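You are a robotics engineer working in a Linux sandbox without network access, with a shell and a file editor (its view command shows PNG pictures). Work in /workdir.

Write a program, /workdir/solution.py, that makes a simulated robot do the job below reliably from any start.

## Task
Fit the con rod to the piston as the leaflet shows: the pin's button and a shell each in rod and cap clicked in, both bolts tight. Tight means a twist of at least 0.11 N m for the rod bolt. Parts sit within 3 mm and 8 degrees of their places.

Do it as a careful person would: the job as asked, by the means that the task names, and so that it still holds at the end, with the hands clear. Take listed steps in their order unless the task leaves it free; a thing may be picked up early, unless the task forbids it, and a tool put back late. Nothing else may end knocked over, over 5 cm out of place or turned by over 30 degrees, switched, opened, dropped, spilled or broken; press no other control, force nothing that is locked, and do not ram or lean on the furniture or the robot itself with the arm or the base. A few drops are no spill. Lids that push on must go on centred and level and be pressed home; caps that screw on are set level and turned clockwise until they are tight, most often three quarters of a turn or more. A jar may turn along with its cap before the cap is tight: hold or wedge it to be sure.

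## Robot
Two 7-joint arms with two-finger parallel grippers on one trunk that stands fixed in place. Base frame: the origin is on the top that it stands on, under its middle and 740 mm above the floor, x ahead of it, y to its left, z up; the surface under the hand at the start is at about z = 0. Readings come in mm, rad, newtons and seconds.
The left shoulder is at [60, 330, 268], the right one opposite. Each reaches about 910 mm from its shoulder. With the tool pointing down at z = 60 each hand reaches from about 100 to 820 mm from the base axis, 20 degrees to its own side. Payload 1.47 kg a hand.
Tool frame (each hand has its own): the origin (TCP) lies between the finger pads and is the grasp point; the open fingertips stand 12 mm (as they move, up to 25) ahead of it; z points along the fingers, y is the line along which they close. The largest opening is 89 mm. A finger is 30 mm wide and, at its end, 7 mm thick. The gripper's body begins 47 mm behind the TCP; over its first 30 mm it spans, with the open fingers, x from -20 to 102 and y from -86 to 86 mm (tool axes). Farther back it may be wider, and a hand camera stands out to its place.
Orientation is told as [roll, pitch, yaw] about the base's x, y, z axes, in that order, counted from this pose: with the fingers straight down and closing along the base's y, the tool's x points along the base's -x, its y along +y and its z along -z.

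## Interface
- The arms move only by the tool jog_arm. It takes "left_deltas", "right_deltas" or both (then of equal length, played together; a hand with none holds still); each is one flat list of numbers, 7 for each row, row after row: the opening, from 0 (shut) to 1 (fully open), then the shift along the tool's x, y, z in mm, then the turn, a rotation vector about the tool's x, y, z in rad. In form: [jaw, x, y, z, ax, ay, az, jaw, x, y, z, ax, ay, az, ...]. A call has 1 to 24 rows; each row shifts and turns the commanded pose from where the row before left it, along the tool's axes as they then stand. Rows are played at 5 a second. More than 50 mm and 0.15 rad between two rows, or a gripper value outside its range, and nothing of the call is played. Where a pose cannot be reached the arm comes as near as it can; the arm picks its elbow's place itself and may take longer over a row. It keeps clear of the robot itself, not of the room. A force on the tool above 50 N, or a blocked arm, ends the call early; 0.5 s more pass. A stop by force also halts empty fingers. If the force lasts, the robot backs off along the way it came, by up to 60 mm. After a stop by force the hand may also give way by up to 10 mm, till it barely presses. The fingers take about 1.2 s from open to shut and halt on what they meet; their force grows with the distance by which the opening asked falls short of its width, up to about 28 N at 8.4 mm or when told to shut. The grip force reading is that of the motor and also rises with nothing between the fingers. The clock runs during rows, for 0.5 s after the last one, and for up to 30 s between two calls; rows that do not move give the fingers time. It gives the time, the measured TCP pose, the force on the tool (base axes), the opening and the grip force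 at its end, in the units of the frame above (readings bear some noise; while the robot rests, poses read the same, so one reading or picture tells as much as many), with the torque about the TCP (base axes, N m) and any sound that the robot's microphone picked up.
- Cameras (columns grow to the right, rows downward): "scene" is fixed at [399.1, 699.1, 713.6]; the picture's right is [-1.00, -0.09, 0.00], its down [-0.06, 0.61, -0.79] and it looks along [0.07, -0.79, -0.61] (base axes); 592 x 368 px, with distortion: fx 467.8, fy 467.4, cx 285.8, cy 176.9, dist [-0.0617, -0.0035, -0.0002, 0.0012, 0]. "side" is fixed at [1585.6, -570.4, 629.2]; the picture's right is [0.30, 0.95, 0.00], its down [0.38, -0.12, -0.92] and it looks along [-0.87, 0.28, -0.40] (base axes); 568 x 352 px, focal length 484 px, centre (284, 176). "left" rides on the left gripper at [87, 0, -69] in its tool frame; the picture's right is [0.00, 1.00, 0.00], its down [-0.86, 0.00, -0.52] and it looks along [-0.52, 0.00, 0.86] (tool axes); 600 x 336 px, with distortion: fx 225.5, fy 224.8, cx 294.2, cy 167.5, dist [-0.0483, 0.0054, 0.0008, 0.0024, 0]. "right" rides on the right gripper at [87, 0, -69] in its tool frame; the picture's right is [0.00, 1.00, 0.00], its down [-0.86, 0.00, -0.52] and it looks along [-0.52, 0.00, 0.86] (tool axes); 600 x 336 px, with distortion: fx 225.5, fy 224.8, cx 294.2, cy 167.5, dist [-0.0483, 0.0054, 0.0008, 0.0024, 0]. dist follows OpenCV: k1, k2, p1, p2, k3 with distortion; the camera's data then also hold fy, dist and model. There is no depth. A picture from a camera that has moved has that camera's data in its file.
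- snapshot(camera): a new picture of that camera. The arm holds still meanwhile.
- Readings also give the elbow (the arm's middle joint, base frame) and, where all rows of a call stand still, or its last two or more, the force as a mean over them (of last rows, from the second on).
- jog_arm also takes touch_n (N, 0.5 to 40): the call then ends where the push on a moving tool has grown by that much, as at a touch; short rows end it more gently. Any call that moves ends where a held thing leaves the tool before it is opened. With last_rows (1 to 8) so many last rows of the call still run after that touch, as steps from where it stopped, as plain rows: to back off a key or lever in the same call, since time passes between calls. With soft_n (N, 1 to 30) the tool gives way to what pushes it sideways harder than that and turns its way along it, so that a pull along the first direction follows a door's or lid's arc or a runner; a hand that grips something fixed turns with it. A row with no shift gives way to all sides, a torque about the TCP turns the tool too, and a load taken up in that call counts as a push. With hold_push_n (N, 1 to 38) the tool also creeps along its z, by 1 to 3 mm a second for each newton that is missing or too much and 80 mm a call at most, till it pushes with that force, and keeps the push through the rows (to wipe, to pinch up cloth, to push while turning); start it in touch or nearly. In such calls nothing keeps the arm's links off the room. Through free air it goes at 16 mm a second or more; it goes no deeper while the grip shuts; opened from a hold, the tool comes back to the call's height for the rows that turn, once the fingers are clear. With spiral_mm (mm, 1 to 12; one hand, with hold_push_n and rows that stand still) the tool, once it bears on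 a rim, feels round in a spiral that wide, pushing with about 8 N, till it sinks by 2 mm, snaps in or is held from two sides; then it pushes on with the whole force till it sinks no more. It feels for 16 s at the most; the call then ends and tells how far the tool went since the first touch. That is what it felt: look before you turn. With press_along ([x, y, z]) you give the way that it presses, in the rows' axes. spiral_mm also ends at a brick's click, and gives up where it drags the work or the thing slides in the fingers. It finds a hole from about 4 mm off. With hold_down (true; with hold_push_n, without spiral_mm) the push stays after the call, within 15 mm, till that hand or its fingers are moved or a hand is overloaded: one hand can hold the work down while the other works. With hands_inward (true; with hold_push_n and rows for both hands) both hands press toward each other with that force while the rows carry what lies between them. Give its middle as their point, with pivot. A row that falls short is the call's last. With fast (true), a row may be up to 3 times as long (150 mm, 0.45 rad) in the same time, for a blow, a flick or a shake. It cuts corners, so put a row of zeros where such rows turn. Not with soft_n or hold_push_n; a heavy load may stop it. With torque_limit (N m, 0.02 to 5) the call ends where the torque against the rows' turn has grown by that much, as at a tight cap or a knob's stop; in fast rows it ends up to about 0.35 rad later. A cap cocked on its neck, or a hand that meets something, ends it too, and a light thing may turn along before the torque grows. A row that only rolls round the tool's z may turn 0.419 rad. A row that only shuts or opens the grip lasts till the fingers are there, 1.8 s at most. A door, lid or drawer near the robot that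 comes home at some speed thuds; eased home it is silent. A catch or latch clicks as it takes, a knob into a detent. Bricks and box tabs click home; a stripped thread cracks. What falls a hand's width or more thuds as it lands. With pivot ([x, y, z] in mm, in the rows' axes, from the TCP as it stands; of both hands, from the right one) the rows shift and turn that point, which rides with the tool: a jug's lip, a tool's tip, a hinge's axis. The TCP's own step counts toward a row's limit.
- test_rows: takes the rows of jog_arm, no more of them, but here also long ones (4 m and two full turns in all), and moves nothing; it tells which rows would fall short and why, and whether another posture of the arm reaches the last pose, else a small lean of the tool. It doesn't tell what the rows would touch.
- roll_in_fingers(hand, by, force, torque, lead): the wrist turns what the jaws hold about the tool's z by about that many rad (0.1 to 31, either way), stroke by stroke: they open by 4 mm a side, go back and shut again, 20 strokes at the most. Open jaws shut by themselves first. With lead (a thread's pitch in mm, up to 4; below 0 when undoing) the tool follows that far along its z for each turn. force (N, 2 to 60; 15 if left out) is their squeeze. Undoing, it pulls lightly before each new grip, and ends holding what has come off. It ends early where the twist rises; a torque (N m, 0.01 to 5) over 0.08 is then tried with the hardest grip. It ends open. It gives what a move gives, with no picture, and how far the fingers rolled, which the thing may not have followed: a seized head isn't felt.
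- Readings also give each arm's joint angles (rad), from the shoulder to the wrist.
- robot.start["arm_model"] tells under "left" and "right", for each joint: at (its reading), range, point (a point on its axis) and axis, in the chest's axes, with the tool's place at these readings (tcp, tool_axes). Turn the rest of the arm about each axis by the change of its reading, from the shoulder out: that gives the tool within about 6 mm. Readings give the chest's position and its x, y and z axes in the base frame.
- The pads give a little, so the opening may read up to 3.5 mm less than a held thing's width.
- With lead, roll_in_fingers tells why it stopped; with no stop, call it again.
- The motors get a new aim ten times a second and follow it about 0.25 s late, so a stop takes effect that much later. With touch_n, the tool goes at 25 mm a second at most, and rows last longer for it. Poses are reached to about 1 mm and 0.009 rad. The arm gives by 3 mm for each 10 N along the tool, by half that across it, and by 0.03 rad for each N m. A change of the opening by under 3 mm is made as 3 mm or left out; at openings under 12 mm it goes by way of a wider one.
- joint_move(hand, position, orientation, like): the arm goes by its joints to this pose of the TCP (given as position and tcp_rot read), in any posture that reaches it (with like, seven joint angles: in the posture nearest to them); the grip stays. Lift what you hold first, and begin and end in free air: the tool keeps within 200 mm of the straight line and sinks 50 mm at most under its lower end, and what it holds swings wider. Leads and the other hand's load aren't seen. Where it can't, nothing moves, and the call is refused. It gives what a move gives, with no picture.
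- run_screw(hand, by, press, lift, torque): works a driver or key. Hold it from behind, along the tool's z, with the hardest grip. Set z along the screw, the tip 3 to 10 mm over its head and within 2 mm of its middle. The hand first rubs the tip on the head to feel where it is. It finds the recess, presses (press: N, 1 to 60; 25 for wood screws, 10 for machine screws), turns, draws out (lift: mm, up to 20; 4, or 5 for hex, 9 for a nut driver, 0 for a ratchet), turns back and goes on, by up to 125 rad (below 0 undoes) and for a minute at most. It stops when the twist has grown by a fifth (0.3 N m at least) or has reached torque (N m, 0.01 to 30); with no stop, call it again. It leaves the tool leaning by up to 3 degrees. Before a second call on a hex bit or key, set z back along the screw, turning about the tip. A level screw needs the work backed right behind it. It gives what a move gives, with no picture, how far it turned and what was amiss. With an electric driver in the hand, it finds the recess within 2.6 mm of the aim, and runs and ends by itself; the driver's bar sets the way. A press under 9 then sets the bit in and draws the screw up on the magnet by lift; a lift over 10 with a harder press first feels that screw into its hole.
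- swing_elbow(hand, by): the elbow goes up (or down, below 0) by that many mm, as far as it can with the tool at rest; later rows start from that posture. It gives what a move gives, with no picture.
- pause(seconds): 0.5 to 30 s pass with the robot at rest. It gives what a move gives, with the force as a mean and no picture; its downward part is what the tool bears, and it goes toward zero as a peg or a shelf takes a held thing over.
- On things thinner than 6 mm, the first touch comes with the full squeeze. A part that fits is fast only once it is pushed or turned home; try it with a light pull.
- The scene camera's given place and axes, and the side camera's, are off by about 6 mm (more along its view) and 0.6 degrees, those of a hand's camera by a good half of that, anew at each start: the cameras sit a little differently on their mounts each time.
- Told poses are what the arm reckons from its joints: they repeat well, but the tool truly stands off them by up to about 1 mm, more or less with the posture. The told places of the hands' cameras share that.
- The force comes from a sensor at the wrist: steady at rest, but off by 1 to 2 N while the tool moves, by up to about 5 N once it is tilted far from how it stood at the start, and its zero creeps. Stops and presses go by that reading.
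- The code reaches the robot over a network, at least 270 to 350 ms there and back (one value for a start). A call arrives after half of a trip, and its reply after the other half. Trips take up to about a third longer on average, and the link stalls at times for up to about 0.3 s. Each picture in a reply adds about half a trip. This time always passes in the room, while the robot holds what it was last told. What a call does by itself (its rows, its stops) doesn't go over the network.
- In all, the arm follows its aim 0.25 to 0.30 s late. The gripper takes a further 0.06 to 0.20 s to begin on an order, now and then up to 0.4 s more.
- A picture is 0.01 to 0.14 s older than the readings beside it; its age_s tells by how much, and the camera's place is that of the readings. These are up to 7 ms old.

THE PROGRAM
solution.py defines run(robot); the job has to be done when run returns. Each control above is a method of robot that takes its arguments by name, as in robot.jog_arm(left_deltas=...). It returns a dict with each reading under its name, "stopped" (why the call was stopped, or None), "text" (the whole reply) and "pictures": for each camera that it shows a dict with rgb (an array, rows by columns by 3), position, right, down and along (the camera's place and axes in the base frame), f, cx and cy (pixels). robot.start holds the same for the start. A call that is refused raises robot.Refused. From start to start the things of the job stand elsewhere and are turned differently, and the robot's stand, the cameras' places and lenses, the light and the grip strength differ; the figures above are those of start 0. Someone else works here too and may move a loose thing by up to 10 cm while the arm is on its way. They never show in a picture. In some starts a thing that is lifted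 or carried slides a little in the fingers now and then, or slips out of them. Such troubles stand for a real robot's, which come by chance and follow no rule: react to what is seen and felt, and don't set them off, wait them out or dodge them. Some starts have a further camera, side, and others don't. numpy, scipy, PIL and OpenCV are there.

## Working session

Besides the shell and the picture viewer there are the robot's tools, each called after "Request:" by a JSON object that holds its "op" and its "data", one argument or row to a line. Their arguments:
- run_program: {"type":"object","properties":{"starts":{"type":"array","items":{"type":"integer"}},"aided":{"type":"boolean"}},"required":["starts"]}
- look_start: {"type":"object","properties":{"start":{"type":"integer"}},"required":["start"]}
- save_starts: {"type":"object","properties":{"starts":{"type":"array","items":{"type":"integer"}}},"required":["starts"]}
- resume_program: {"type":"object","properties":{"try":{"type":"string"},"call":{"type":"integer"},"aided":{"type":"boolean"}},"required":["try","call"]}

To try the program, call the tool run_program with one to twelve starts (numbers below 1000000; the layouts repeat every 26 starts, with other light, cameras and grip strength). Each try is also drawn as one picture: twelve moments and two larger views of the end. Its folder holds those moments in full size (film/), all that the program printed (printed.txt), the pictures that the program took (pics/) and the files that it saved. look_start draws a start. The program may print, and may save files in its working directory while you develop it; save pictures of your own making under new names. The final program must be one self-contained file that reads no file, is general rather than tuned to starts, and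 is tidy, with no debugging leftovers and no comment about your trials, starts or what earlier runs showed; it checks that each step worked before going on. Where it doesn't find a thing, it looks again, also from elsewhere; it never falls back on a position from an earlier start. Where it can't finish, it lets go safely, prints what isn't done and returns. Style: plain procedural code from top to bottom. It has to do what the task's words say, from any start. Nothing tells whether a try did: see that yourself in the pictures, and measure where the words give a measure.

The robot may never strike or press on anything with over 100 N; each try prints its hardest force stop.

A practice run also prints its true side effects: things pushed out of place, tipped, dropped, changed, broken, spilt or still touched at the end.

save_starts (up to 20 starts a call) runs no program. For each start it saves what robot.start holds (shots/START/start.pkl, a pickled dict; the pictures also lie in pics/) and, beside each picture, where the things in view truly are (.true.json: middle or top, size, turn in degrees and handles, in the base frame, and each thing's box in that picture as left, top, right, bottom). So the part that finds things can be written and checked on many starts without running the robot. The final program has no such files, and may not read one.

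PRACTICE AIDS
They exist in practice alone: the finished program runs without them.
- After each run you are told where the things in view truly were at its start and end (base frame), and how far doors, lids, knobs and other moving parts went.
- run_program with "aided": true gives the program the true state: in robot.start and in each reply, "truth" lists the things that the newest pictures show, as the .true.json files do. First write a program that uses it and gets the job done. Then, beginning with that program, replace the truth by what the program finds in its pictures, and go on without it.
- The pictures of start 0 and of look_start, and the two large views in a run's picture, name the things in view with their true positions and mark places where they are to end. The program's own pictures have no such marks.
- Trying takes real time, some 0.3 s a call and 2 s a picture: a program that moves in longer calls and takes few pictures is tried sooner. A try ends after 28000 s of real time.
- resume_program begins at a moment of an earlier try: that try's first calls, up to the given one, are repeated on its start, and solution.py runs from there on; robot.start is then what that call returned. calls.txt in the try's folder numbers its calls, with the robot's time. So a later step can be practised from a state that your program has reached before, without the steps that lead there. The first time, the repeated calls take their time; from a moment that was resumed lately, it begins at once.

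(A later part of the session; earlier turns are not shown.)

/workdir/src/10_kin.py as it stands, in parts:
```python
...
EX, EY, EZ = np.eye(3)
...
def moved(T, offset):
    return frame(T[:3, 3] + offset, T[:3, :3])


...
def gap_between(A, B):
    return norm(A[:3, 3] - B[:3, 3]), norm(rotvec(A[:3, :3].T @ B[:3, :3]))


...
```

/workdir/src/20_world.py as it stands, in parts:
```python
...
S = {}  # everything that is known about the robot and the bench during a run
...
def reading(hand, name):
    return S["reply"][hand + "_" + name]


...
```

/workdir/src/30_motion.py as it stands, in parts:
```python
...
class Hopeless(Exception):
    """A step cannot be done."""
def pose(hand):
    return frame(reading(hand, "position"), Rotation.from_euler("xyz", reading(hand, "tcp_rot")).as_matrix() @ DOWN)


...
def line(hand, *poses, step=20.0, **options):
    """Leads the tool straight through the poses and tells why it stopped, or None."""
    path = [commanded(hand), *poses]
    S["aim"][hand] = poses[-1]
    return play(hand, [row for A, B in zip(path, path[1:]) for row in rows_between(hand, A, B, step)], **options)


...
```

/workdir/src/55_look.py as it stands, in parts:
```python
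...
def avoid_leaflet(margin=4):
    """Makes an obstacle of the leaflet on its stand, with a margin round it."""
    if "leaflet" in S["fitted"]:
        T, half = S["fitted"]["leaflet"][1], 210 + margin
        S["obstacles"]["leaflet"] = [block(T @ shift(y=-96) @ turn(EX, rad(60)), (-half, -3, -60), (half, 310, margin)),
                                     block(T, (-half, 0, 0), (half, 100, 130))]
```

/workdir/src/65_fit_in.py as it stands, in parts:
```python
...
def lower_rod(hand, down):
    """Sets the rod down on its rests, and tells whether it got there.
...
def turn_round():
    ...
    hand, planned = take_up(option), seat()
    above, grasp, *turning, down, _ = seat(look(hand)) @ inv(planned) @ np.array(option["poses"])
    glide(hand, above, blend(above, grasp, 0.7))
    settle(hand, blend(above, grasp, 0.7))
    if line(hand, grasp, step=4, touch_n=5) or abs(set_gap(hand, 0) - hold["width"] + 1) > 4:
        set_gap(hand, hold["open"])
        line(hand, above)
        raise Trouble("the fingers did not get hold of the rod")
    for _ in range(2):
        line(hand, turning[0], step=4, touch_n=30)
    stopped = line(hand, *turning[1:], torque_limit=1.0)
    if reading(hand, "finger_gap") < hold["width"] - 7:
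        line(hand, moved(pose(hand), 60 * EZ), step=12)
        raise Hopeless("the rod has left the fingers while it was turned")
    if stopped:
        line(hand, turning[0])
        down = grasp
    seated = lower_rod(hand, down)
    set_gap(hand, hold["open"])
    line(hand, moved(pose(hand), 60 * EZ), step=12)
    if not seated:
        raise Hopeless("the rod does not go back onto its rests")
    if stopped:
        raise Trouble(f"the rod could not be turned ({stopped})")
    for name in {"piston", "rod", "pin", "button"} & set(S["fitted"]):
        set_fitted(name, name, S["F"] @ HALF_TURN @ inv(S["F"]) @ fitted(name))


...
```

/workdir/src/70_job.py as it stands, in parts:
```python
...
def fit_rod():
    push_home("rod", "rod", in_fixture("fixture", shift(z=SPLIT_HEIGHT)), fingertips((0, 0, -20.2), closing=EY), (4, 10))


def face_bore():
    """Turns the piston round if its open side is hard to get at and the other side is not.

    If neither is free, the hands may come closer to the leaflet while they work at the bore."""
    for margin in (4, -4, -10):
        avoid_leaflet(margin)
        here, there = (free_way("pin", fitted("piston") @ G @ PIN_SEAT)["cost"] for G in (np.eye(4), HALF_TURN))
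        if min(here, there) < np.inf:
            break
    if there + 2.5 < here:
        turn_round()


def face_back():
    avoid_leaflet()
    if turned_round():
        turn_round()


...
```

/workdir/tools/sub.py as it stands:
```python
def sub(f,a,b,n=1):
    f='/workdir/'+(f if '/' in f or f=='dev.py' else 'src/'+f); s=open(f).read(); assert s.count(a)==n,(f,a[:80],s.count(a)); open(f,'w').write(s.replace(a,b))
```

View /workdir/runs/077_start375/film.png

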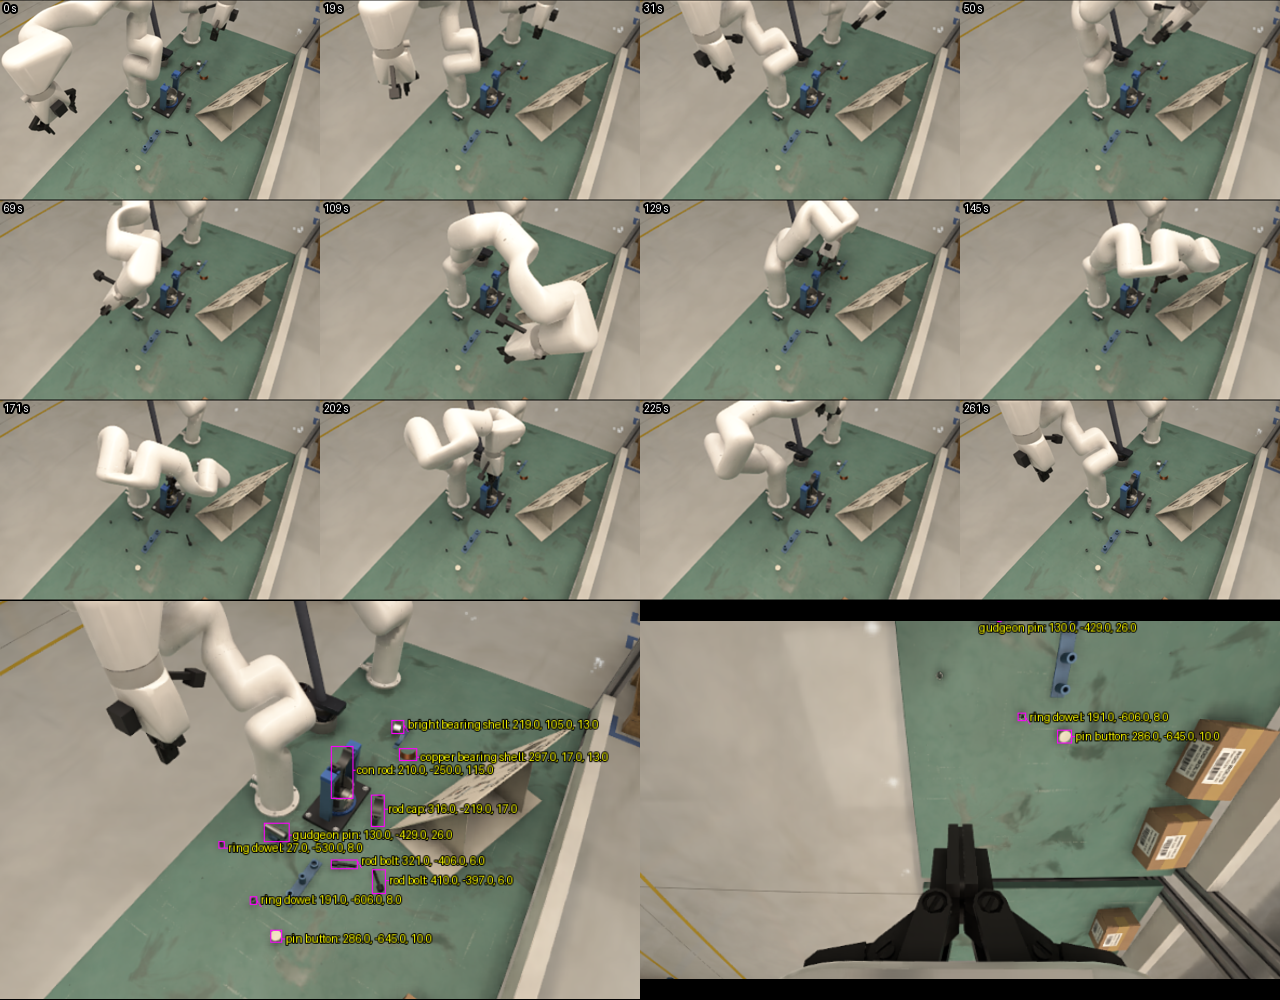

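```bash
cd /workdir && python3 - <<'P'
exec(open('tools/sub.py').read())
sub('65_fit_in.py','''    for _ in range(2):
        line(hand, turning[0], step=4, touch_n=30)
    stopped = line(hand, *turning[1:], torque_limit=1.0)
    if reading(hand, "finger_gap") < hold["width"] - 7:
        line(hand, moved(pose(hand), 60 * EZ), step=12)
        raise Hopeless("the rod has left the fingers while it was turned")
    if stopped:
        line(hand, turning[0])
        down = grasp
    seated = lower_rod(hand, down)
''','''    for _ in range(2):
        line(hand, turning[0], step=4, touch_n=30)
    stopped = reading(hand, "finger_gap") > hold["width"] - 7 and line(hand, *turning[1:], torque_limit=1.0)
    slipped = reading(hand, "finger_gap") <= hold["width"] - 7
    if slipped and gap_between(pose(hand), down)[1] > 0.1:
        over_rests = gap_between(pose(hand), grasp)[1] < 0.1
        line(hand, moved(pose(hand), 60 * EZ), step=12)
        raise (Trouble if over_rests else Hopeless)("the rod has left the fingers while it was lifted")
    stopped = not slipped and stopped
    if stopped:
        line(hand, turning[0])
        down = grasp
    seated = slipped or lower_rod(hand, down)
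''')
sub('70_job.py','''    If neither is free, the hands may come closer to the leaflet while they work at the bore."""
''','''    If neither is free, the hands may come closer to the leaflet while they work at the bore."""
    if S["failures"]:
        fit_rod()
''')
sub('70_job.py','''def face_back():
    avoid_leaflet()
''','''def face_back():
    avoid_leaflet()
    if S["failures"]:
        fit_rod()
''')
P
sed -n '/^def turn_round/,/^def tighten/p' src/65_fit_in.py | tail -36
```

```text
    option = cheapest(options)
    if not option:
        raise Hopeless("no hand gets to the rod to turn it")
    set_gap(option["hand"], hold["open"])
    hand, planned = take_up(option), seat()
    above, grasp, *turning, down, _ = seat(look(hand)) @ inv(planned) @ np.array(option["poses"])
    glide(hand, above, blend(above, grasp, 0.7))
    settle(hand, blend(above, grasp, 0.7))
    if line(hand, grasp, step=4, touch_n=5) or abs(set_gap(hand, 0) - hold["width"] + 1) > 4:
        set_gap(hand, hold["open"])
        line(hand, above)
        raise Trouble("the fingers did not get hold of the rod")
    for _ in range(2):
        line(hand, turning[0], step=4, touch_n=30)
    stopped = reading(hand, "finger_gap") > hold["width"] - 7 and line(hand, *turning[1:], torque_limit=1.0)
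    slipped = reading(hand, "finger_gap") <= hold["width"] - 7
    if slipped and gap_between(pose(hand), down)[1] > 0.1:
        over_rests = gap_between(pose(hand), grasp)[1] < 0.1
        line(hand, moved(pose(hand), 60 * EZ), step=12)
        raise (Trouble if over_rests else Hopeless)("the rod has left the fingers while it was lifted")
    stopped = not slipped and stopped
    if stopped:
        line(hand, turning[0])
        down = grasp
    seated = slipped or lower_rod(hand, down)
    set_gap(hand, hold["open"])
    line(hand, moved(pose(hand), 60 * EZ), step=12)
    if not seated:
        raise Hopeless("the rod does not go back onto its rests")
    if stopped:
        raise Trouble(f"the rod could not be turned ({stopped})")
    for name in {"piston", "rod", "pin", "button"} & set(S["fitted"]):
        set_fitted(name, name, S["F"] @ HALF_TURN @ inv(S["F"]) @ fitted(name))


def tighten(name, seat):
```

```bash
cd /workdir; ls; ls src; grep -n "def turn_round" -A75 src/70_job.py
```

```text
b.sh
base.py
c.sh
cal
dev.py
exp.py
exp_jm.py
exp_lib.py
mk317.py
mk360.py
pics
runs
shots
solution.py
src
src_bak_033
src_bak_036
src_bak_039
src_bak_041
src_bak_046
src_bak_049
src_bak_055
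src_bak_070
src_bak_073
src_bak_076
src_bak_feed
start0
t90.py
t91.py
t92.py
t93.py
t94.py
t95.py
t96.py
t97.py
t98.py
tools
v
10_kin.py
20_world.py
30_motion.py
40_fit.py
45_shapes.py
55_look.py
57_find.py
58_grasp.py
60_handle.py
65_fit_in.py
70_job.py
```

```bash
cd /workdir; grep -n "turn_round" src/*.py; diff -r src_bak_076 src; cat mk317.py; cat b.sh; cat c.sh
```

```text
src/65_fit_in.py:211:def turn_round():
src/70_job.py:74:        turn_round()
src/70_job.py:82:        turn_round()
diff -r src_bak_076/65_fit_in.py src/65_fit_in.py
237,238c237,240
<     stopped = line(hand, *turning[1:], torque_limit=1.0)
<     if reading(hand, "finger_gap") < hold["width"] - 7:
---
>     stopped = reading(hand, "finger_gap") > hold["width"] - 7 and line(hand, *turning[1:], torque_limit=1.0)
>     slipped = reading(hand, "finger_gap") <= hold["width"] - 7
>     if slipped and gap_between(pose(hand), down)[1] > 0.1:
>         over_rests = gap_between(pose(hand), grasp)[1] < 0.1
240c242,243
<         raise Hopeless("the rod has left the fingers while it was turned")
---
>         raise (Trouble if over_rests else Hopeless)("the rod has left the fingers while it was lifted")
>     stopped = not slipped and stopped
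244c247
<     seated = lower_rod(hand, down)
---
>     seated = slipped or lower_rod(hand, down)
diff -r src_bak_076/70_job.py src/70_job.py
65a66,67
>     if S["failures"]:
>         fit_rod()
76a79,80
>     if S["failures"]:
>         fit_rod()
# usage: mk317.py REF_RUN EXTRA_CODE : dev build that resumes step 8 with the state of another run of the same start
import sys,os
os.system(f'sh b.sh {sys.argv[1]} {sys.argv[2]} {sys.argv[3]}')
s=open('solution.py').read()
s=s.replace('''S.setdefault("reaches",0)\n''','''S.setdefault("reaches",0); S["aim"]={h:pose(h) for h in HANDS}; S["jaw"]={h:reading(h,"finger_gap")/FULL_GAP for h in HANDS}\n    '''+sys.argv[4]+'\n')
open('solution.py','w').write(s)
# sh b.sh [RUN_FOLDER FIRST_STEP LAST_STEP]: dev build, optionally resuming with the saved state of that step
cd /workdir; cat src/[1-7]*.py dev.py > solution.py
if [ -n "$1" ]; then python3 - "$@" <<'P'
import sys,pickle,re
d,i,j=sys.argv[1],int(sys.argv[2]),int(sys.argv[3])
st=pickle.dumps(pickle.load(open(f'runs/{d}/step{i}.pkl','rb'))['S']).hex()
open('solution.py','a').write(f"RESUME={(d,i,j)!r}\nSTATE={st!r}\n")
print([l for l in open(f'runs/{d}/log.txt') if l.startswith(f'===== {i} ')])
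P
fi
python3 -m pyflakes solution.py 2>/dev/null | head
cd /workdir; cat src/[1-7]*.py > solution.py; python3 -m pyflakes solution.py
python3 - <<'P'
import ast,re
s=open('solution.py').read(); t=ast.parse(s)
names=[n.name for n in t.body if isinstance(n,(ast.FunctionDef,ast.ClassDef))]
for n in t.body:
    if isinstance(n,ast.Assign):
        names+=[x.id for tg in n.targets for x in ast.walk(tg) if isinstance(x,ast.Name)]
print('unused:',[n for n in names if len(re.findall(r'\b'+n+r'\b',s))<2],'dups:',[n for n in set(names) if names.count(n)>1],'lines',s.count('\n'),'longest',max(map(len,s.split('\n'))))
print(re.findall(r'.*(?:open\(|pickle|truth|print\().*',s))
P
```

```bash
cd /workdir; cat src/65_fit_in.py | head -420
```

```text
# ----------------------------------------------------------------------------------------------
# Putting parts into their seats
# ----------------------------------------------------------------------------------------------
# How far each thing in the fixture may have shifted and turned since it was last seen, along and about its own axes.
PLAY = {"fixture": ((0, 0, 0), (0, 0, 0)), "piston": ((0.3, 0.3, 0), (0, 0, 1.0)), "rod": ((0.5, 0.7, 0.5), (0.4, 0.4, 1.0)),
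        "pin": ((0.3, 0.3, 1.0), (0, 0, 0)), "lined cap": ((0.5, 0.5, 0.5), (0.5, 0.5, 1.0))}
# For each part: the push at which its way in ends (N), how far beyond that end it is told to go, and how far short it may stop (mm).
STROKES = {"rod": (6, 5, 9), "pin": (6, 0, 4), "button": (5, 3, 5.5), "dowel": (4, 3, 2.5), "copper shell": (4, 3, 2.5),
           "bright shell": (4, 3, 2.5), "lined cap": (7, 5, 2.5), "bolt": (5, 0, 8)}
BOSS_PLAY, PIN_PLAY = rad(4.8), rad(1.5)  # how far the rod turns before the piston follows, without the pin and with it
LEADING = {**{kind: (0, 0, 0) for kind in STROKES}, "pin": (0, 0, -31.3), "dowel": (0, 0, -8), "bolt": (0, 0, -47.7)}


def fitted(name):
    return S["fitted"][name][1]


def set_fitted(name, kind, T):
    S["fitted"][name] = kind, T
    if kind in ("rod", "lined cap", "bolt"):
        S["obstacles"][name] = boxes(kind, T)


def fitted_prisms(but=None):
    return [p for name, (kind, T) in S["fitted"].items() if name not in ("leaflet", but) for p in placed(T, PRISMS[kind])]


def refresh(view):
    """Fits the things in the fixture to a view, and gives the shift by which this arm in this posture sees them all."""
    names = [name for name in PLAY if name in S["fitted"]]
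    blocks = [freedoms(view["tool"][:3, 3], np.eye(3), (0.8, 0.8, 0.8), (0.15, 0.15, 0.15))]
    blocks += [freedoms(fitted(name)[:3, 3], fitted(name)[:3, :3], *PLAY[name]) for name in names]

    def only(*numbers):
        return np.concatenate([ways * (number in numbers) for number, ways in enumerate(blocks)])

    sights = [(view, SHAPES[name], fitted(name), only(0, number), view["gripper"] + fitted_prisms(name)) for number, name in enumerate(names, 1)]
    amount, quality = max((align(sights, search) for search in (False, True)), key=lambda found: found[1])
    if quality < 0.15:
        return np.eye(4)
    for number, name in enumerate(names, 1):
        set_fitted(name, name, displaced(fitted(name), amount @ only(number)))
    return displaced(view["tool"], amount @ only(0)) @ inv(view["tool"])


def in_fixture(name, offset):
    """A seat on a thing in the fixture: a function that gives its pose, as a view shows it if one is passed."""
    return lambda view=None: (refresh(view) if view else np.eye(4)) @ fitted(name) @ offset


def in_cap(view=None):
    """The seat of the shell in the cap, which lies level on the bench."""
    cap = find("cap")
    if view:
        level = lying("cap", 0, centre(cap), np.arctan2(cap["T"][1, 0], cap["T"][0, 0]))
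        seen = judge([read_bench(view)], {**cap, "T": level["T"]}, may_lean=False)
        if seen and seen["score"] < 0.12:
            review([view], centre(cap), 130)
            raise Trouble("the cap is not where it was")
        set_loose([seen if seen and part is cap else part for part in S["loose"]])
    return known("cap")["T"] @ UPSIDE_DOWN


def feel(hand, way, push, radius):
    """Presses along a way and feels round in a spiral until what the hand holds sinks in."""
    play(hand, [np.r_[S["jaw"][hand], np.zeros(6)]] * 2, hold_push_n=push, spiral_mm=radius, press_along=(way @ pose(hand)[:3, :3]).tolist())
    S["aim"][hand] = pose(hand)


def snapped():
    return any("snap" in sound or "click" in sound for sound in S["heard"])


def lead_in(hand, kind, seat, spin):
    """Aims what a hand holds at its seat and leads it in; tells whether it went in, or else draws it back."""
    way, (push, beyond, slack) = WAYS[kind], STROKES[kind]
    there = seat()

    def tool_at(station):
        return there @ spin @ station @ inv(S["held"][hand]["part"])

    def short():
        return (inv(there) @ pose(hand) @ S["held"][hand]["part"])[2, 3] - way[-1][2, 3]

    for attempt in range(3):
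        for _ in range(3):
            glide(hand, tool_at(way[0]), step=12, touch_n=12)
            there = seat(examine(hand))
            if np.all(np.less(gap_between(pose(hand), tool_at(way[0])), (3, 0.06))):
                break
        glide(hand, tool_at(way[0]))
        if len(way) > 2 and line(hand, tool_at(way[1]), step=8, touch_n=6):
            continue
        settle(hand, tool_at(way[-2]), apply(S["held"][hand]["part"], LEADING[kind]))
        play(hand, rows_between(hand, tool_at(way[-2]), tool_at(shift(z=-beyond) @ way[-1]), 3), touch_n=push)
        if short() > slack and kind != "rod":
            feel(hand, -there[:3, 2], push + 2, 2.5 + attempt)
        for firm in (12, 17) if kind == "button" and short() <= slack else ():
            if not snapped():
                line(hand, moved(pose(hand), -(firm + 6) * there[:3, 2]), step=2, touch_n=firm)
        if short() <= slack:
            return True
        glide(hand, moved(commanded(hand), (way[-2][2, 3] - way[-1][2, 3] - short() + 6) * there[:3, 2]), step=6)
    glide(hand, tool_at(way[0]), step=12)
    return False


def may_be_in(kind, seat):
    """Whether a part that has left the fingers was right above its seat then, or well inside one that lies level."""
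    place = apply(inv(seat), S["places"][kind][0]) - MIDDLE[kind]
    halfway = (WAYS[kind][-2][2, 3] + WAYS[kind][-1][2, 3]) / 2
    return norm(place[:2]) < 10 + SIZE[kind] / 8 and (seat[2, 2] > 0.9 or place[2] < halfway)


def insert(name, kind, seat):
    """Fetches a part, leads it into its seat, lets go and notes where it was left.

    A part that will not go in is put down, to be taken anew. If one slips out at its seat, the next press tells whether it fell in."""
    option = fetch(kind, seat())
    hand, S["heard"] = option["hand"], []
    try:
        went_in = lead_in(take_up(option), kind, seat, option["turn"])
    except Trouble:
        if hand in S["held"] or not may_be_in(kind, seat()):
            raise
        went_in = True
    if not went_in:
        glide(hand, option["poses"][0], step=12)
        put_down(hand, prospects(kind, seat()))
        raise Trouble(f"the {kind} did not go into its seat")
    left_at = inv(seat()) @ pose(hand) @ S["held"][hand]["part"] if hand in S["held"] else WAYS[kind][-1]
    let_go(hand, option["hold"]["open"])
    set_fitted(name, kind, seat() @ shift(z=left_at[2, 3]))
    S["to fit"].remove(kind)
    glide(hand, pose(hand) @ shift(z=-55), step=12)


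def missing(name):
    """Notes that a part is not in its seat after all, and gives the trouble to raise."""
    kind, T = S["fitted"].pop(name)
    S["obstacles"].pop(name, None)
    S["to fit"].append(kind)
    lose(kind, T[:3, 3])
    return Trouble(f"the {kind} is not in its seat")


def press(name, kind, seat, tips, push):
    """Inserts a part if it is not there yet, and presses shut fingertips on it along its seat's axis; tells how far short of its place it then is."""
    if name not in S["fitted"]:
        insert(name, kind, seat)
    way = [shift(z=max((inv(seat()) @ fitted(name))[2, 3], 0) + 9), shift()]
    turns = SPINS[kind] if kind in ROUND else [np.eye(4)]
    option = cheapest([{**o, "cost": o["cost"] + hold["cost"]} for hold in tips for o in place_options(seat(), turns, way, hold, S["fitted"])])
    if not option:
        raise Hopeless(f"no hand gets to the {kind} to press it")
    set_gap(option["hand"], 0)
    hand, first = take_up(option), option["poses"][0]
    there = seat(look(hand))
    aim, end = (there @ option["turn"] @ station @ inv(option["hold"]["part"]) for station in way)
    glide(hand, aim, step=12, touch_n=12)
    settle(hand, aim)
    near, deep = (moved(end, height * there[:3, 2]) for height in (6, -push - 3))
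    if not play(hand, rows_between(hand, aim, near, 2.5), touch_n=push):
        play(hand, rows_between(hand, near, deep, max(1.2, (push + 10) / 23)), touch_n=push)
    short = (pose(hand)[:3, 3] - end[:3, 3]) @ there[:3, 2]
    set_fitted(name, kind, seat() @ shift(z=max(short, 0)))
    glide(hand, aim, first, step=10)
    if short < -4:
        raise missing(name)
    return short


def push_home(name, kind, seat, tips, pushes):
    """Presses a part, more firmly each time, until it stands home."""
    if all(press(name, kind, seat, tips, push) > 2.8 for push in pushes):
        raise Hopeless(f"the {kind} does not go home")
    set_fitted(name, kind, seat())


def clicks_in(kind, seat, tips, push):
    """Presses a part, and tells whether it has been heard to snap in and stands home."""
    home = press(kind, kind, seat, tips, push) < 3 and snapped()
    if home:
        set_fitted(kind, kind, seat())
    return home


def turned_round():
    """Whether the piston stands the other way round than it did at first."""
    return (inv(S["F"]) @ fitted("piston"))[0, 0] < 0


def lower_rod(hand, down):
    """Sets the rod down on its rests, and tells whether it got there.

    A piston that hangs on it may land on the rim of its ring; it is then lifted again and swung a little aside."""
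    for attempt in range(12):
        aim = frame(down[:3, 3], rot(0.004 * min(attempt, 4) * heading(2.4 * attempt)) @ down[:3, :3])
        line(hand, moved(aim, 18 * EZ), step=4, touch_n=30)
        settle(hand, moved(aim, 18 * EZ))
        line(hand, moved(aim, -4 * EZ), step=2, touch_n=14)
        if pose(hand)[2, 3] > down[2, 3] + 2.5:
            feel(hand, -EZ, 8, 3)
        if pose(hand)[2, 3] < down[2, 3] + 2.5:
            return True
    return False


def turn_round():
    """Lifts the rod off its rests by its big end, turns it half round and sets it down again; the piston goes along.

    Without the pin, the small end drives the piston between its bosses, with some play that has to be made up for."""
    seat, hold = in_fixture("rod", np.eye(4)), holds((0, 0, -25.4), EY, -EZ, 11, 24, (0,), margin=5)[0]
    options = []
    for half in (np.pi, -np.pi):
        angles = [*np.linspace(0, half, 4), half + np.sign(half) * (PIN_PLAY if "pin" in S["fitted"] else BOSS_PLAY), half]
        way = [shift(z=60), shift(), *[shift(z=18) @ turn(EZ, angle) for angle in angles], HALF_TURN, shift(z=60) @ HALF_TURN]
        for G in SPINS["rod"]:
            poses = [seat() @ G @ station @ inv(hold["part"]) for station in way]
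            options.append({"poses": poses, "cost": passage(poses, [hold["width"]], ASSEMBLY)})
    option = cheapest(options)
    if not option:
        raise Hopeless("no hand gets to the rod to turn it")
    set_gap(option["hand"], hold["open"])
    hand, planned = take_up(option), seat()
    above, grasp, *turning, down, _ = seat(look(hand)) @ inv(planned) @ np.array(option["poses"])
    glide(hand, above, blend(above, grasp, 0.7))
    settle(hand, blend(above, grasp, 0.7))
    if line(hand, grasp, step=4, touch_n=5) or abs(set_gap(hand, 0) - hold["width"] + 1) > 4:
        set_gap(hand, hold["open"])
        line(hand, above)
        raise Trouble("the fingers did not get hold of the rod")
    for _ in range(2):
        line(hand, turning[0], step=4, touch_n=30)
    stopped = reading(hand, "finger_gap") > hold["width"] - 7 and line(hand, *turning[1:], torque_limit=1.0)
    slipped = reading(hand, "finger_gap") <= hold["width"] - 7
    if slipped and gap_between(pose(hand), down)[1] > 0.1:
        over_rests = gap_between(pose(hand), grasp)[1] < 0.1
        line(hand, moved(pose(hand), 60 * EZ), step=12)
        raise (Trouble if over_rests else Hopeless)("the rod has left the fingers while it was lifted")
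    stopped = not slipped and stopped
    if stopped:
        line(hand, turning[0])
        down = grasp
    seated = slipped or lower_rod(hand, down)
    set_gap(hand, hold["open"])
    line(hand, moved(pose(hand), 60 * EZ), step=12)
    if not seated:
        raise Hopeless("the rod does not go back onto its rests")
    if stopped:
        raise Trouble(f"the rod could not be turned ({stopped})")
    for name in {"piston", "rod", "pin", "button"} & set(S["fitted"]):
        set_fitted(name, name, S["F"] @ HALF_TURN @ inv(S["F"]) @ fitted(name))


def tighten(name, seat):
    """Turns a bolt down by its head, and tells whether the twist rose to what is asked."""
    hold = holds((0, 0, 13.8), EX, -EZ, 11, 15, (0,), margin=6)[0]
    option = cheapest(place_options(seat(), SPINS["bolt"], [shift(z=45), shift()], hold, [name]))
    if not option:
        raise Hopeless(f"no hand gets to the {name}")
    set_gap(option["hand"], hold["open"])
    hand = take_up(option)
    glide(hand, option["poses"][1])
    there = seat(look(hand))
    proud = (inv(seat()) @ fitted(name))[2, 3]
    grasp = there @ option["turn"] @ inv(hold["part"])
    glide(hand, moved(grasp, (proud + 22) * EZ))
    settle(hand, moved(grasp, (proud + 22) * EZ))
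    for _ in range(5):
        line(hand, frame(grasp[:3, 3] + proud * EZ, commanded(hand)[:3, :3]), step=3, touch_n=5)
        reply = call("roll_in_fingers", hand=hand, by=20, force=15, torque=0.16, lead=1.25)
        S["aim"][hand], S["jaw"][hand] = pose(hand), reading(hand, "finger_gap") / FULL_GAP
        tight = "rose to the torque" in (reply["stopped"] or "")
        set_gap(hand, hold["open"])
        if tight:
            break
        proud = max(proud - 3.2, 0)
    glide(hand, moved(pose(hand), 50 * EZ), step=12)
    return tight
```

```bash
cd /workdir; cat src/70_job.py; cat dev.py
```

```text
# ----------------------------------------------------------------------------------------------
# The job
# ----------------------------------------------------------------------------------------------
PIN_SEAT = shift(z=BORE_HEIGHT) @ ALONG_Y


def begin(robot):
    """Takes in the start, sets each hand's camera right on its own fingers, and gives the views so far."""
    S.update({"robot": robot, "reply": robot.start, "obstacles": dict(ROBOT), "unknown height": 270.0, "fitted": {},
              "loose": [], "dropped": set(), "places": {}, "misses": [], "held": {}, "heard": [], "failures": 0, "reaches": 0, "bumps": 0,
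              "jaw": {hand: 1.0 for hand in HANDS}, "not reached": {hand: [] for hand in HANDS},
              "to fit": ["rod", "pin", "button", "dowel", "dowel", "copper shell", "bright shell", "cap", "bolt", "bolt"]})
    pictures = robot.start["pictures"]
    S["aim"] = {hand: pose(hand) for hand in HANDS}
    S["told mount"] = {hand: inv(pose(hand)) @ told_camera(pictures[hand]) for hand in HANDS}
    S["mount"] = dict(S["told mount"])
    views = [hand_view(name, picture) if name in HANDS else read_picture(picture, told_camera(picture)) for name, picture in pictures.items()]
    for hand in HANDS:
        own = [view for view in views if view.get("hand") == hand]
        glide(hand, moved(pose(hand), max(345 - pose(hand)[2, 3], 0) * EZ), step=40)
        for gap in (45, 14):
            set_gap(hand, gap)
            own.append(look(hand))
        calibrate_on_fingers(own)
        views += own[1:]
    return views


def survey(views):
    """Finds the fixture, the piston, the leaflet and the loose parts."""
    F = rough_fixture(views)[0]
    for height in (430, 480, 530):
        set_fixture(F)
        choose_parking()
        views = views + tour([apply(F, (u, v, 0)) for u in (-330, 0, 330) for v in (-100, 200)], height)
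        hand_views = [view for view in views if "hand" in view]
        seen, quality = calibrate_on_fixture(hand_views, rough_fixture(views)[0])
        agrees, F = gap_between(seen, F)[0] < 60 and quality > 0.3, seen
        if agrees:
            break
    else:
        raise Trouble("the fixture was not found")
    set_fixture(F)
    piston = fit(hand_views, SHAPES["piston"], F, freedoms(F[:3, 3], np.eye(3), (0.5, 0.5, 0), (0, 0, 2)), placed(F, PRISMS["fixture"]))[0]
    S["fitted"] = {"fixture": ("fixture", F), "piston": ("piston", piston)}
    hand_views = [view for view in hand_views if not 30 < view["gap"] < 60]
    leaflet, score = find_leaflet(hand_views)
    if score > 1:
        S["fitted"]["leaflet"] = "leaflet", leaflet
    avoid_leaflet()
    S["unknown height"] = 0.0
    review(hand_views)
    return views


def fit_rod():
    push_home("rod", "rod", in_fixture("fixture", shift(z=SPLIT_HEIGHT)), fingertips((0, 0, -20.2), closing=EY), (4, 10))


def face_bore():
    """Turns the piston round if its open side is hard to get at and the other side is not.

    If neither is free, the hands may come closer to the leaflet while they work at the bore."""
    if S["failures"]:
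        fit_rod()
    for margin in (4, -4, -10):
        avoid_leaflet(margin)
        here, there = (free_way("pin", fitted("piston") @ G @ PIN_SEAT)["cost"] for G in (np.eye(4), HALF_TURN))
        if min(here, there) < np.inf:
            break
    if there + 2.5 < here:
        turn_round()


def face_back():
    avoid_leaflet()
    if S["failures"]:
        fit_rod()
    if turned_round():
        turn_round()


def fit_pin():
    push_home("pin", "pin", in_fixture("piston", PIN_SEAT), fingertips((0, 7.5, 31.3), (45, 60, 32, 75, 88)), (8, 12, 16))


def fit_button():
    seat = in_fixture("piston", shift(0, -21.3, BORE_HEIGHT) @ ALONG_Y)
    tips = fingertips((0, 0, 20), (45, 60, 32, 75, 88))
    if not any(clicks_in("button", seat, tips, push) for push in (9, 12, 15)):
        raise Hopeless("the button did not click in")


def fit_dowel(side):
    push_home(f"dowel {side}", "dowel", in_fixture("rod", shift(side * BOLT_SPAN, 0, 2)), fingertips((0, 0, 8)), (4, 10))


def fit_shell(kind, seat, off_middle):
    """Presses a shell in its middle. One that lies askew does not snap in; pressing each end flush sets it level."""
    middle = rolled(fingertips((0, 0, -16.6), closing=EY), (0, 12, -12))
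    for push in (30, 33, 36, 38):
        if clicks_in(kind, seat, middle, push):
            return
        for end in SIDES:
            for firm in (30, 34, 38):
                if press(kind, kind, seat, fingertips((end * off_middle, 0, 0), closing=EY), firm) < 1.8:
                    break
    raise Hopeless(f"the {kind} did not click in")


def fit_copper_shell():
    fit_shell("copper shell", in_fixture("rod", np.eye(4)), 11)


def fit_bright_shell():
    if "bright shell" not in S["fitted"] and (find("cap")["rest"] or free_way("bright shell", in_cap())["cost"] > 4):
        lay_aside(find("cap"))
    fit_shell("bright shell", in_cap, 18)
    del S["fitted"]["bright shell"]
    S["to fit"][S["to fit"].index("cap")] = "lined cap"
    set_loose([{**part, "kind": "lined cap"} if part["kind"] == "cap" else part for part in S["loose"]])


def fit_cap():
    push_home("lined cap", "lined cap", in_fixture("rod", np.eye(4)), fingertips((0, 0, 32.5)), (8, 16))


def bolt_seat(side):
    return in_fixture("lined cap", shift(side * BOLT_SPAN, 0, CAP_HEIGHT))


def set_bolt(side):
    """Puts a bolt into its hole if it is not there, and feels how far it stands out."""
    return press(f"bolt {side}", "bolt", bolt_seat(side), fingertips((0, 0, 13.8)), 4)


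def tighten_bolt(side):
    if f"bolt {side}" not in S["fitted"]:
        set_bolt(side)
    tight = tighten(f"bolt {side}", bolt_seat(side))
    if set_bolt(side) > 2 or not tight:
        raise Trouble("the bolt is not tight yet")


STEPS = [("the rod in the piston", fit_rod), ("getting at the piston's bore", face_bore), ("the pin", fit_pin),
         ("the pin's button", fit_button), ("setting the piston as it stood", face_back),
         ("the first dowel", fit_dowel, -1), ("the second dowel", fit_dowel, 1), ("the shell in the rod", fit_copper_shell),
         ("the shell in the cap", fit_bright_shell), ("the cap on the rod", fit_cap), ("the first bolt", set_bolt, -1),
         ("the second bolt", set_bolt, 1), ("tightening the first bolt", tighten_bolt, -1), ("tightening the second bolt", tighten_bolt, 1)]


def do_step(name, step, *given):
    for failures in range(20):
        S["failures"] = failures
        try:
            return step(*given)
        except Hopeless:
            raise
        except Exception as trouble:
            print(f"{name}: {trouble}; trying again")
    raise Hopeless("it failed too often")


def set_down_here(hand):
    """Lowers what a hand holds until it bears on something, and lets go."""
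    line(hand, moved(pose(hand), -pose(hand)[2, 3] * EZ), step=5, touch_n=5)
    let_go(hand, S["held"][hand]["open"])
    line(hand, moved(pose(hand), 60 * EZ), touch_n=8)


def clear_hands():
    """Puts down what is still held and takes the hands away from the work."""
    for hand in sorted(HANDS, key=lambda hand: hand not in S["held"]):
        for attempt in range(4):
            try:
                if hand in S["held"]:
                    put_down(hand) if attempt < 2 and S["bumps"] < 3 else set_down_here(hand)
                elif attempt:
                    line(hand, pose(hand) @ shift(z=-40), touch_n=8)
                park(hand)
                break
            except Exception as trouble:
                print(f"clearing the {hand} hand: {trouble}")


def run(robot):
    done = 0
    try:
        survey(begin(robot))
        for step in STEPS:
            do_step(*step)
            done += 1
        print("The rod is fitted to the piston.")
    except Exception as trouble:
        print(f"Stopped: {trouble}. Not done:", ", ".join(step[0] for step in STEPS[done:]))
    if "parking" in S:
        clear_hands()

# ---------------- development helpers (not part of the final program)
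import time,pickle,os,traceback,sys
np.set_printoptions(precision=2,suppress=True,linewidth=170)
def slim(v): return {**{k:x for k,x in v.items() if k not in ('light','slants','rgb','free','green','shade','foreign')},'rgb':v['rgb'].astype(np.uint8)}
def dump(tag,views=()):
    pickle.dump(dict(views=[slim(v) for v in views],S={k:x for k,x in S.items() if k not in ('robot','reply')},reply={k:x for k,x in S['reply'].items() if k!='pictures'}),open(tag+'.pkl','wb'))
def T2vec(T): return np.r_[T[:3,3],np.degrees(rotvec(T[:3,:3]))]
class Logged:
    def __init__(s,robot): s.r=robot; s.start=robot.start; s.Refused=robot.Refused; s.f=open('log.txt','w'); s.n=0; s.t=time.time()
    def __getattr__(s,name):
        def f(**k):
            short={a[:(1 if 'deltas' in a else 4)]:(len(b)//7 if 'deltas' in a else np.round(b,2).tolist() if isinstance(b,list) else b) for a,b in k.items() if a not in('position','orientation','like','hand')}
            h=k.get('hand') or k.get('camera') or ('left' if 'left_deltas' in k else 'right'); s.n+=1
            due=LAST.get('left')==1 and LAST.get('drop') and h in S.get('held',{}) and len(S['held'])==1 and S['held'][h]['kind'] in KINDS and S['jaw'][h]==0
            if due and name=='jog_arm' and k.get('touch_n',8)==8 and len(k[h+'_deltas'])>28: k[h+'_deltas']=k[h+'_deltas'][:7*np.random.randint(2,len(k[h+'_deltas'])//7+1)]
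            try: r=getattr(s.r,name)(**k)
            except s.Refused as e: s.n-=1; note('  ',name,short,'REFUSED',str(e)[:40],joints(h),np.array(k.get('like',0))*MIRROR[h],np.array(k.get('position',0)).round()); raise
            if not S.get('held'): LAST['left']=np.random.randint(1,SPAN) if np.random.uniform()<STRESS else 999
            elif name in('joint_move','jog_arm') and h in S['held']: LAST['left']=LAST.get('left',999)-1
            if LAST.get('left')==0 and name in('joint_move','jog_arm') and h in S.get('held',{}) and len(S['held'])==1 and LAST.get('drop') and not r['stopped'] and due and (name=='joint_move' or k.get('touch_n',8)==8):
                LAST['drop']-=1; s.r.jog_arm(**{h+'_deltas':[min(1,(S['held'][h]['width']+25)/89),0,0,0,0,0,0]*2}); r=s.r.jog_arm(**{h+'_deltas':[0.]*14}); s.n+=2; r['stopped']='TEST DROP'
            if name=='snapshot': note(s.n,name,h); LAST['truth']=r.get('truth'); return r
            if 'like' in k: open('jm.txt','a').write(' '.join(map(str,[s.n,h,*np.round(k['like'],3),*r[h+'_joint angles'],*(arm_room(h,np.array([k['like'],r[h+'_joint angles']])*MIRROR[h]).round() if 'F' in S else (0,0))]))+'\n')
            extra=[l for l in r['text'].split('\n') if not l.startswith(('clock','left_','right_','chest','left joints','right joints','stopped','hardest press','stops so far'))]
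            note(s.n,name[:5],h[0],short or '',r[h+'_position'],'f',r[h+'_contact_force'],'g',r[h+'_finger_gap'],(r['stopped'] or '').replace('the force on the tool changed by as much as was asked; the commanded pose now lies on the row','touch|').split('|')[0][:150],extra or '',('dq %.2f'%np.abs(np.array(r[h+'_joint angles'])-k['like']).max() if 'like' in k else ''))
            return r
        return f
import re
def note(*a): print(re.sub(r'np.float64|array|[\'(){},]','',' '.join(map(str,a))).replace('  ',' '),file=LOG[0].f,flush=True)
LOG=[]; LAST={}
def logged(robot): LOG.append(Logged(robot)); return LOG[0]
_align=align
def align(sights,search):
    amount,q=_align(sights,search); LAST['all']=LAST.get('all',[])+[([(v,m,displaced(T,amount@w),c) for v,m,T,w,c in sights],q)]; return amount,q
def overlay(tag,sights):
    v=sights[-1][0]; px=[seen_edges(v,m,T,c)[1] for w,m,T,c in sights if w is v]
    a=np.concatenate(px) if len(sights)==1 or tag!='refresh' else px[-1]
    if not len(a): a=np.array([[200,100],[400,300]])
    lo,hi=np.maximum(a.min(0)-25,0).astype(int),(a.max(0)+25).astype(int); k=min(4,420/(hi-lo).max())
    im=cv2.resize((255*(v['rgb'][lo[1]:hi[1],lo[0]:hi[0],::-1]/255.)**.65).astype(np.uint8),None,fx=k,fy=k,interpolation=cv2.INTER_CUBIC)
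    for i,p in enumerate(px):
        for x,y in (p-lo+.5)*k: cv2.circle(im,(int(x),int(y)),0,[(0,0,255),(0,255,255),(255,0,255),(255,255,0)][i%4],-1)
    os.makedirs('dbg',exist_ok=True); cv2.imwrite('dbg/%03d_%s.png'%(LOG[0].n,tag),im)
def watch(name,show):
    f=globals()[name]
    def g(*a,**k):
        LAST['all']=[]; t=time.time(); before=dict(S.get('held',{})); r=f(*a,**k); qs=LAST['all']
        txt=show(r,before,*a)
        if txt is not None:
            note('   #',name,txt,np.array([q for _,q in qs[-4:]]) if name in DRAW else '','%.0fs'%(time.time()-t) if time.time()-t>3 else '')
            if name in DRAW and qs: overlay(name,max(qs[-4:] if name=='refresh' else qs[-1:],key=lambda e:e[1])[0] if name not in('examine','identify') else [(a[0][-1],SHAPES[r['kind']],r['T'],a[0][-1]['gripper'])] if name=='identify' else [(r,SHAPES[S['held'][a[0]]['kind']],r['tool']@S['held'][a[0]]['part'],gripper_prisms(a[0]))])
        return r
    globals()[name]=g
DRAW=('examine','refresh','insert_and_look','identify')
def _n(o): return o and (o['hand'],[i for k in HOLDS for i,h in enumerate(HOLDS[k]) if h is o['hold']][:1],round(o['cost'],1))
NAMES={'rod':'con rod','pin':'gudgeon pin','button':'pin button','dowel':'ring dowel','copper shell':'copper bearing shell','bright shell':'bright bearing shell','cap':'rod cap','lined cap':'rod cap','bolt':'rod bolt'}
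def versus(kind,T,R):
    ts=[t for t in (LAST.get('truth') or []) if t['name']==NAMES[kind]]
    if not ts: return 'TRUE?'
    c=apply(T,MIDDLE[kind]); t=min(ts,key=lambda t:norm(t['centre']-c)); tilt=np.degrees(np.arccos(min(abs(T[2,2]),1)))
    return 'TRUE',((t['centre']-c)@R).round(1),'tilt %d/%.0f'%(t['tilt'],tilt)
watch('examine',lambda r,b,h:(S['held'][h]['kind'],(T2vec(S['held'][h]['part']@inv(b[h]['part'])@frame(b[h]['pad']))-np.r_[b[h]['pad'],0,0,0]).round(1),versus(S['held'][h]['kind'],LAST['tool']@S['held'][h]['part'],pose(h)[:3,:3])))
watch('refresh',lambda r,b,v:(apply(r,v['tool'][:3,3])-v['tool'][:3,3],{n[:3]:T2vec(inv(S['F'])@fitted(n)).round(1).tolist() for n in ('piston','rod','lined cap') if n in S['fitted']},[(t['yaw'],t['centre'][2]) for t in LAST.get('truth') or [] if t['name']=='slipper piston']))
watch('identify',lambda r,b,vs,p:r and (r['kind'],r['rest'],round(r['score'],2),centre(r).round(),(centre(r)-centre(p)).round(1),versus(r['kind'],r['T'],np.eye(3))))
watch('review',lambda r,b,*a:[(p['kind'][:3]+str(p['rest']),int(100*p['score'])) for p in S['loose']])
watch('fetch',lambda r,b,*a:(r['hand'],round(r['cost'],1),r['poses'][1][:3,2]))
watch('take',lambda r,b,p,o:(p['kind'],_n(o)))
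watch('press',lambda r,b,k,*a:(k,round(r,1)))
watch('insert',lambda r,b,n,k,s:(k,(inv(s())@fitted(n))[:3,3].round(1)))
watch('drag_clear',lambda r,b,p:(p['kind'],centre(p).round()));watch('turn_round',lambda r,b:'');watch('lay_aside',lambda r,b,p:p['kind']);watch('put_down',lambda r,b,*a:'');watch('hand_over',lambda r,b,*a:'')
VIEWS=[]
_look=look
def look(hand):
    v=_look(hand); LAST['tool']=v['tool']; LAST['tools']=LAST.get('tools',[])[-3:]+[v['tool']]; m=slim(v); m['rgb']=cv2.imencode('.png',m['rgb'])[1]
    os.makedirs('views',exist_ok=True); pickle.dump(dict(view=m,truth=LAST.get('truth'),S={k:x for k,x in S.items() if k not in ('robot','reply')},reply={k:x for k,x in S['reply'].items() if k!='pictures'}),open('views/%03d.pkl'%LOG[0].n,'wb')); return v
_do_step=do_step
def do_step(name,*a):
    i=[s[0] for s in STEPS].index(name); LAST['drop']=DROPS; dump('step%d'%i)
    if i>=STOP: raise Hopeless('test ends')
    note('=====',i,name,'call',LOG[0].n,'%.0fs'%(time.time()-LOG[0].t)); _do_step(name,*a)
_print=print
def print(*a,**k):
    if not k and LOG: note('!!!',*a)
    if not k and LOG and sys.exc_info()[0] and sys.exc_info()[0] not in (Trouble,Hopeless): note('Error',traceback.format_exc())
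    _print(*a,**k)
_run=run
def run(robot):
    robot=logged(robot)
    try: (resume(robot) if RESUME else _run(robot))
    except Hopeless as e: print('HOPELESS',e)
    except Exception: note(traceback.format_exc()); raise
    finally: note('===== end %.0fs'%(time.time()-LOG[0].t)); dump('end')
RESUME=None; STRESS=0; DROPS=1; STOP=99; SPAN=6; KINDS=list(HOLDS)
def resume(robot):
    d,i,j=RESUME; S.update(pickle.loads(bytes.fromhex(STATE))); S.update(robot=robot,reply=robot.start); S.setdefault("not reached",{h:[] for h in HANDS}); S.setdefault("reaches",0)
    for step in STEPS[i:j]: do_step(*step)
```

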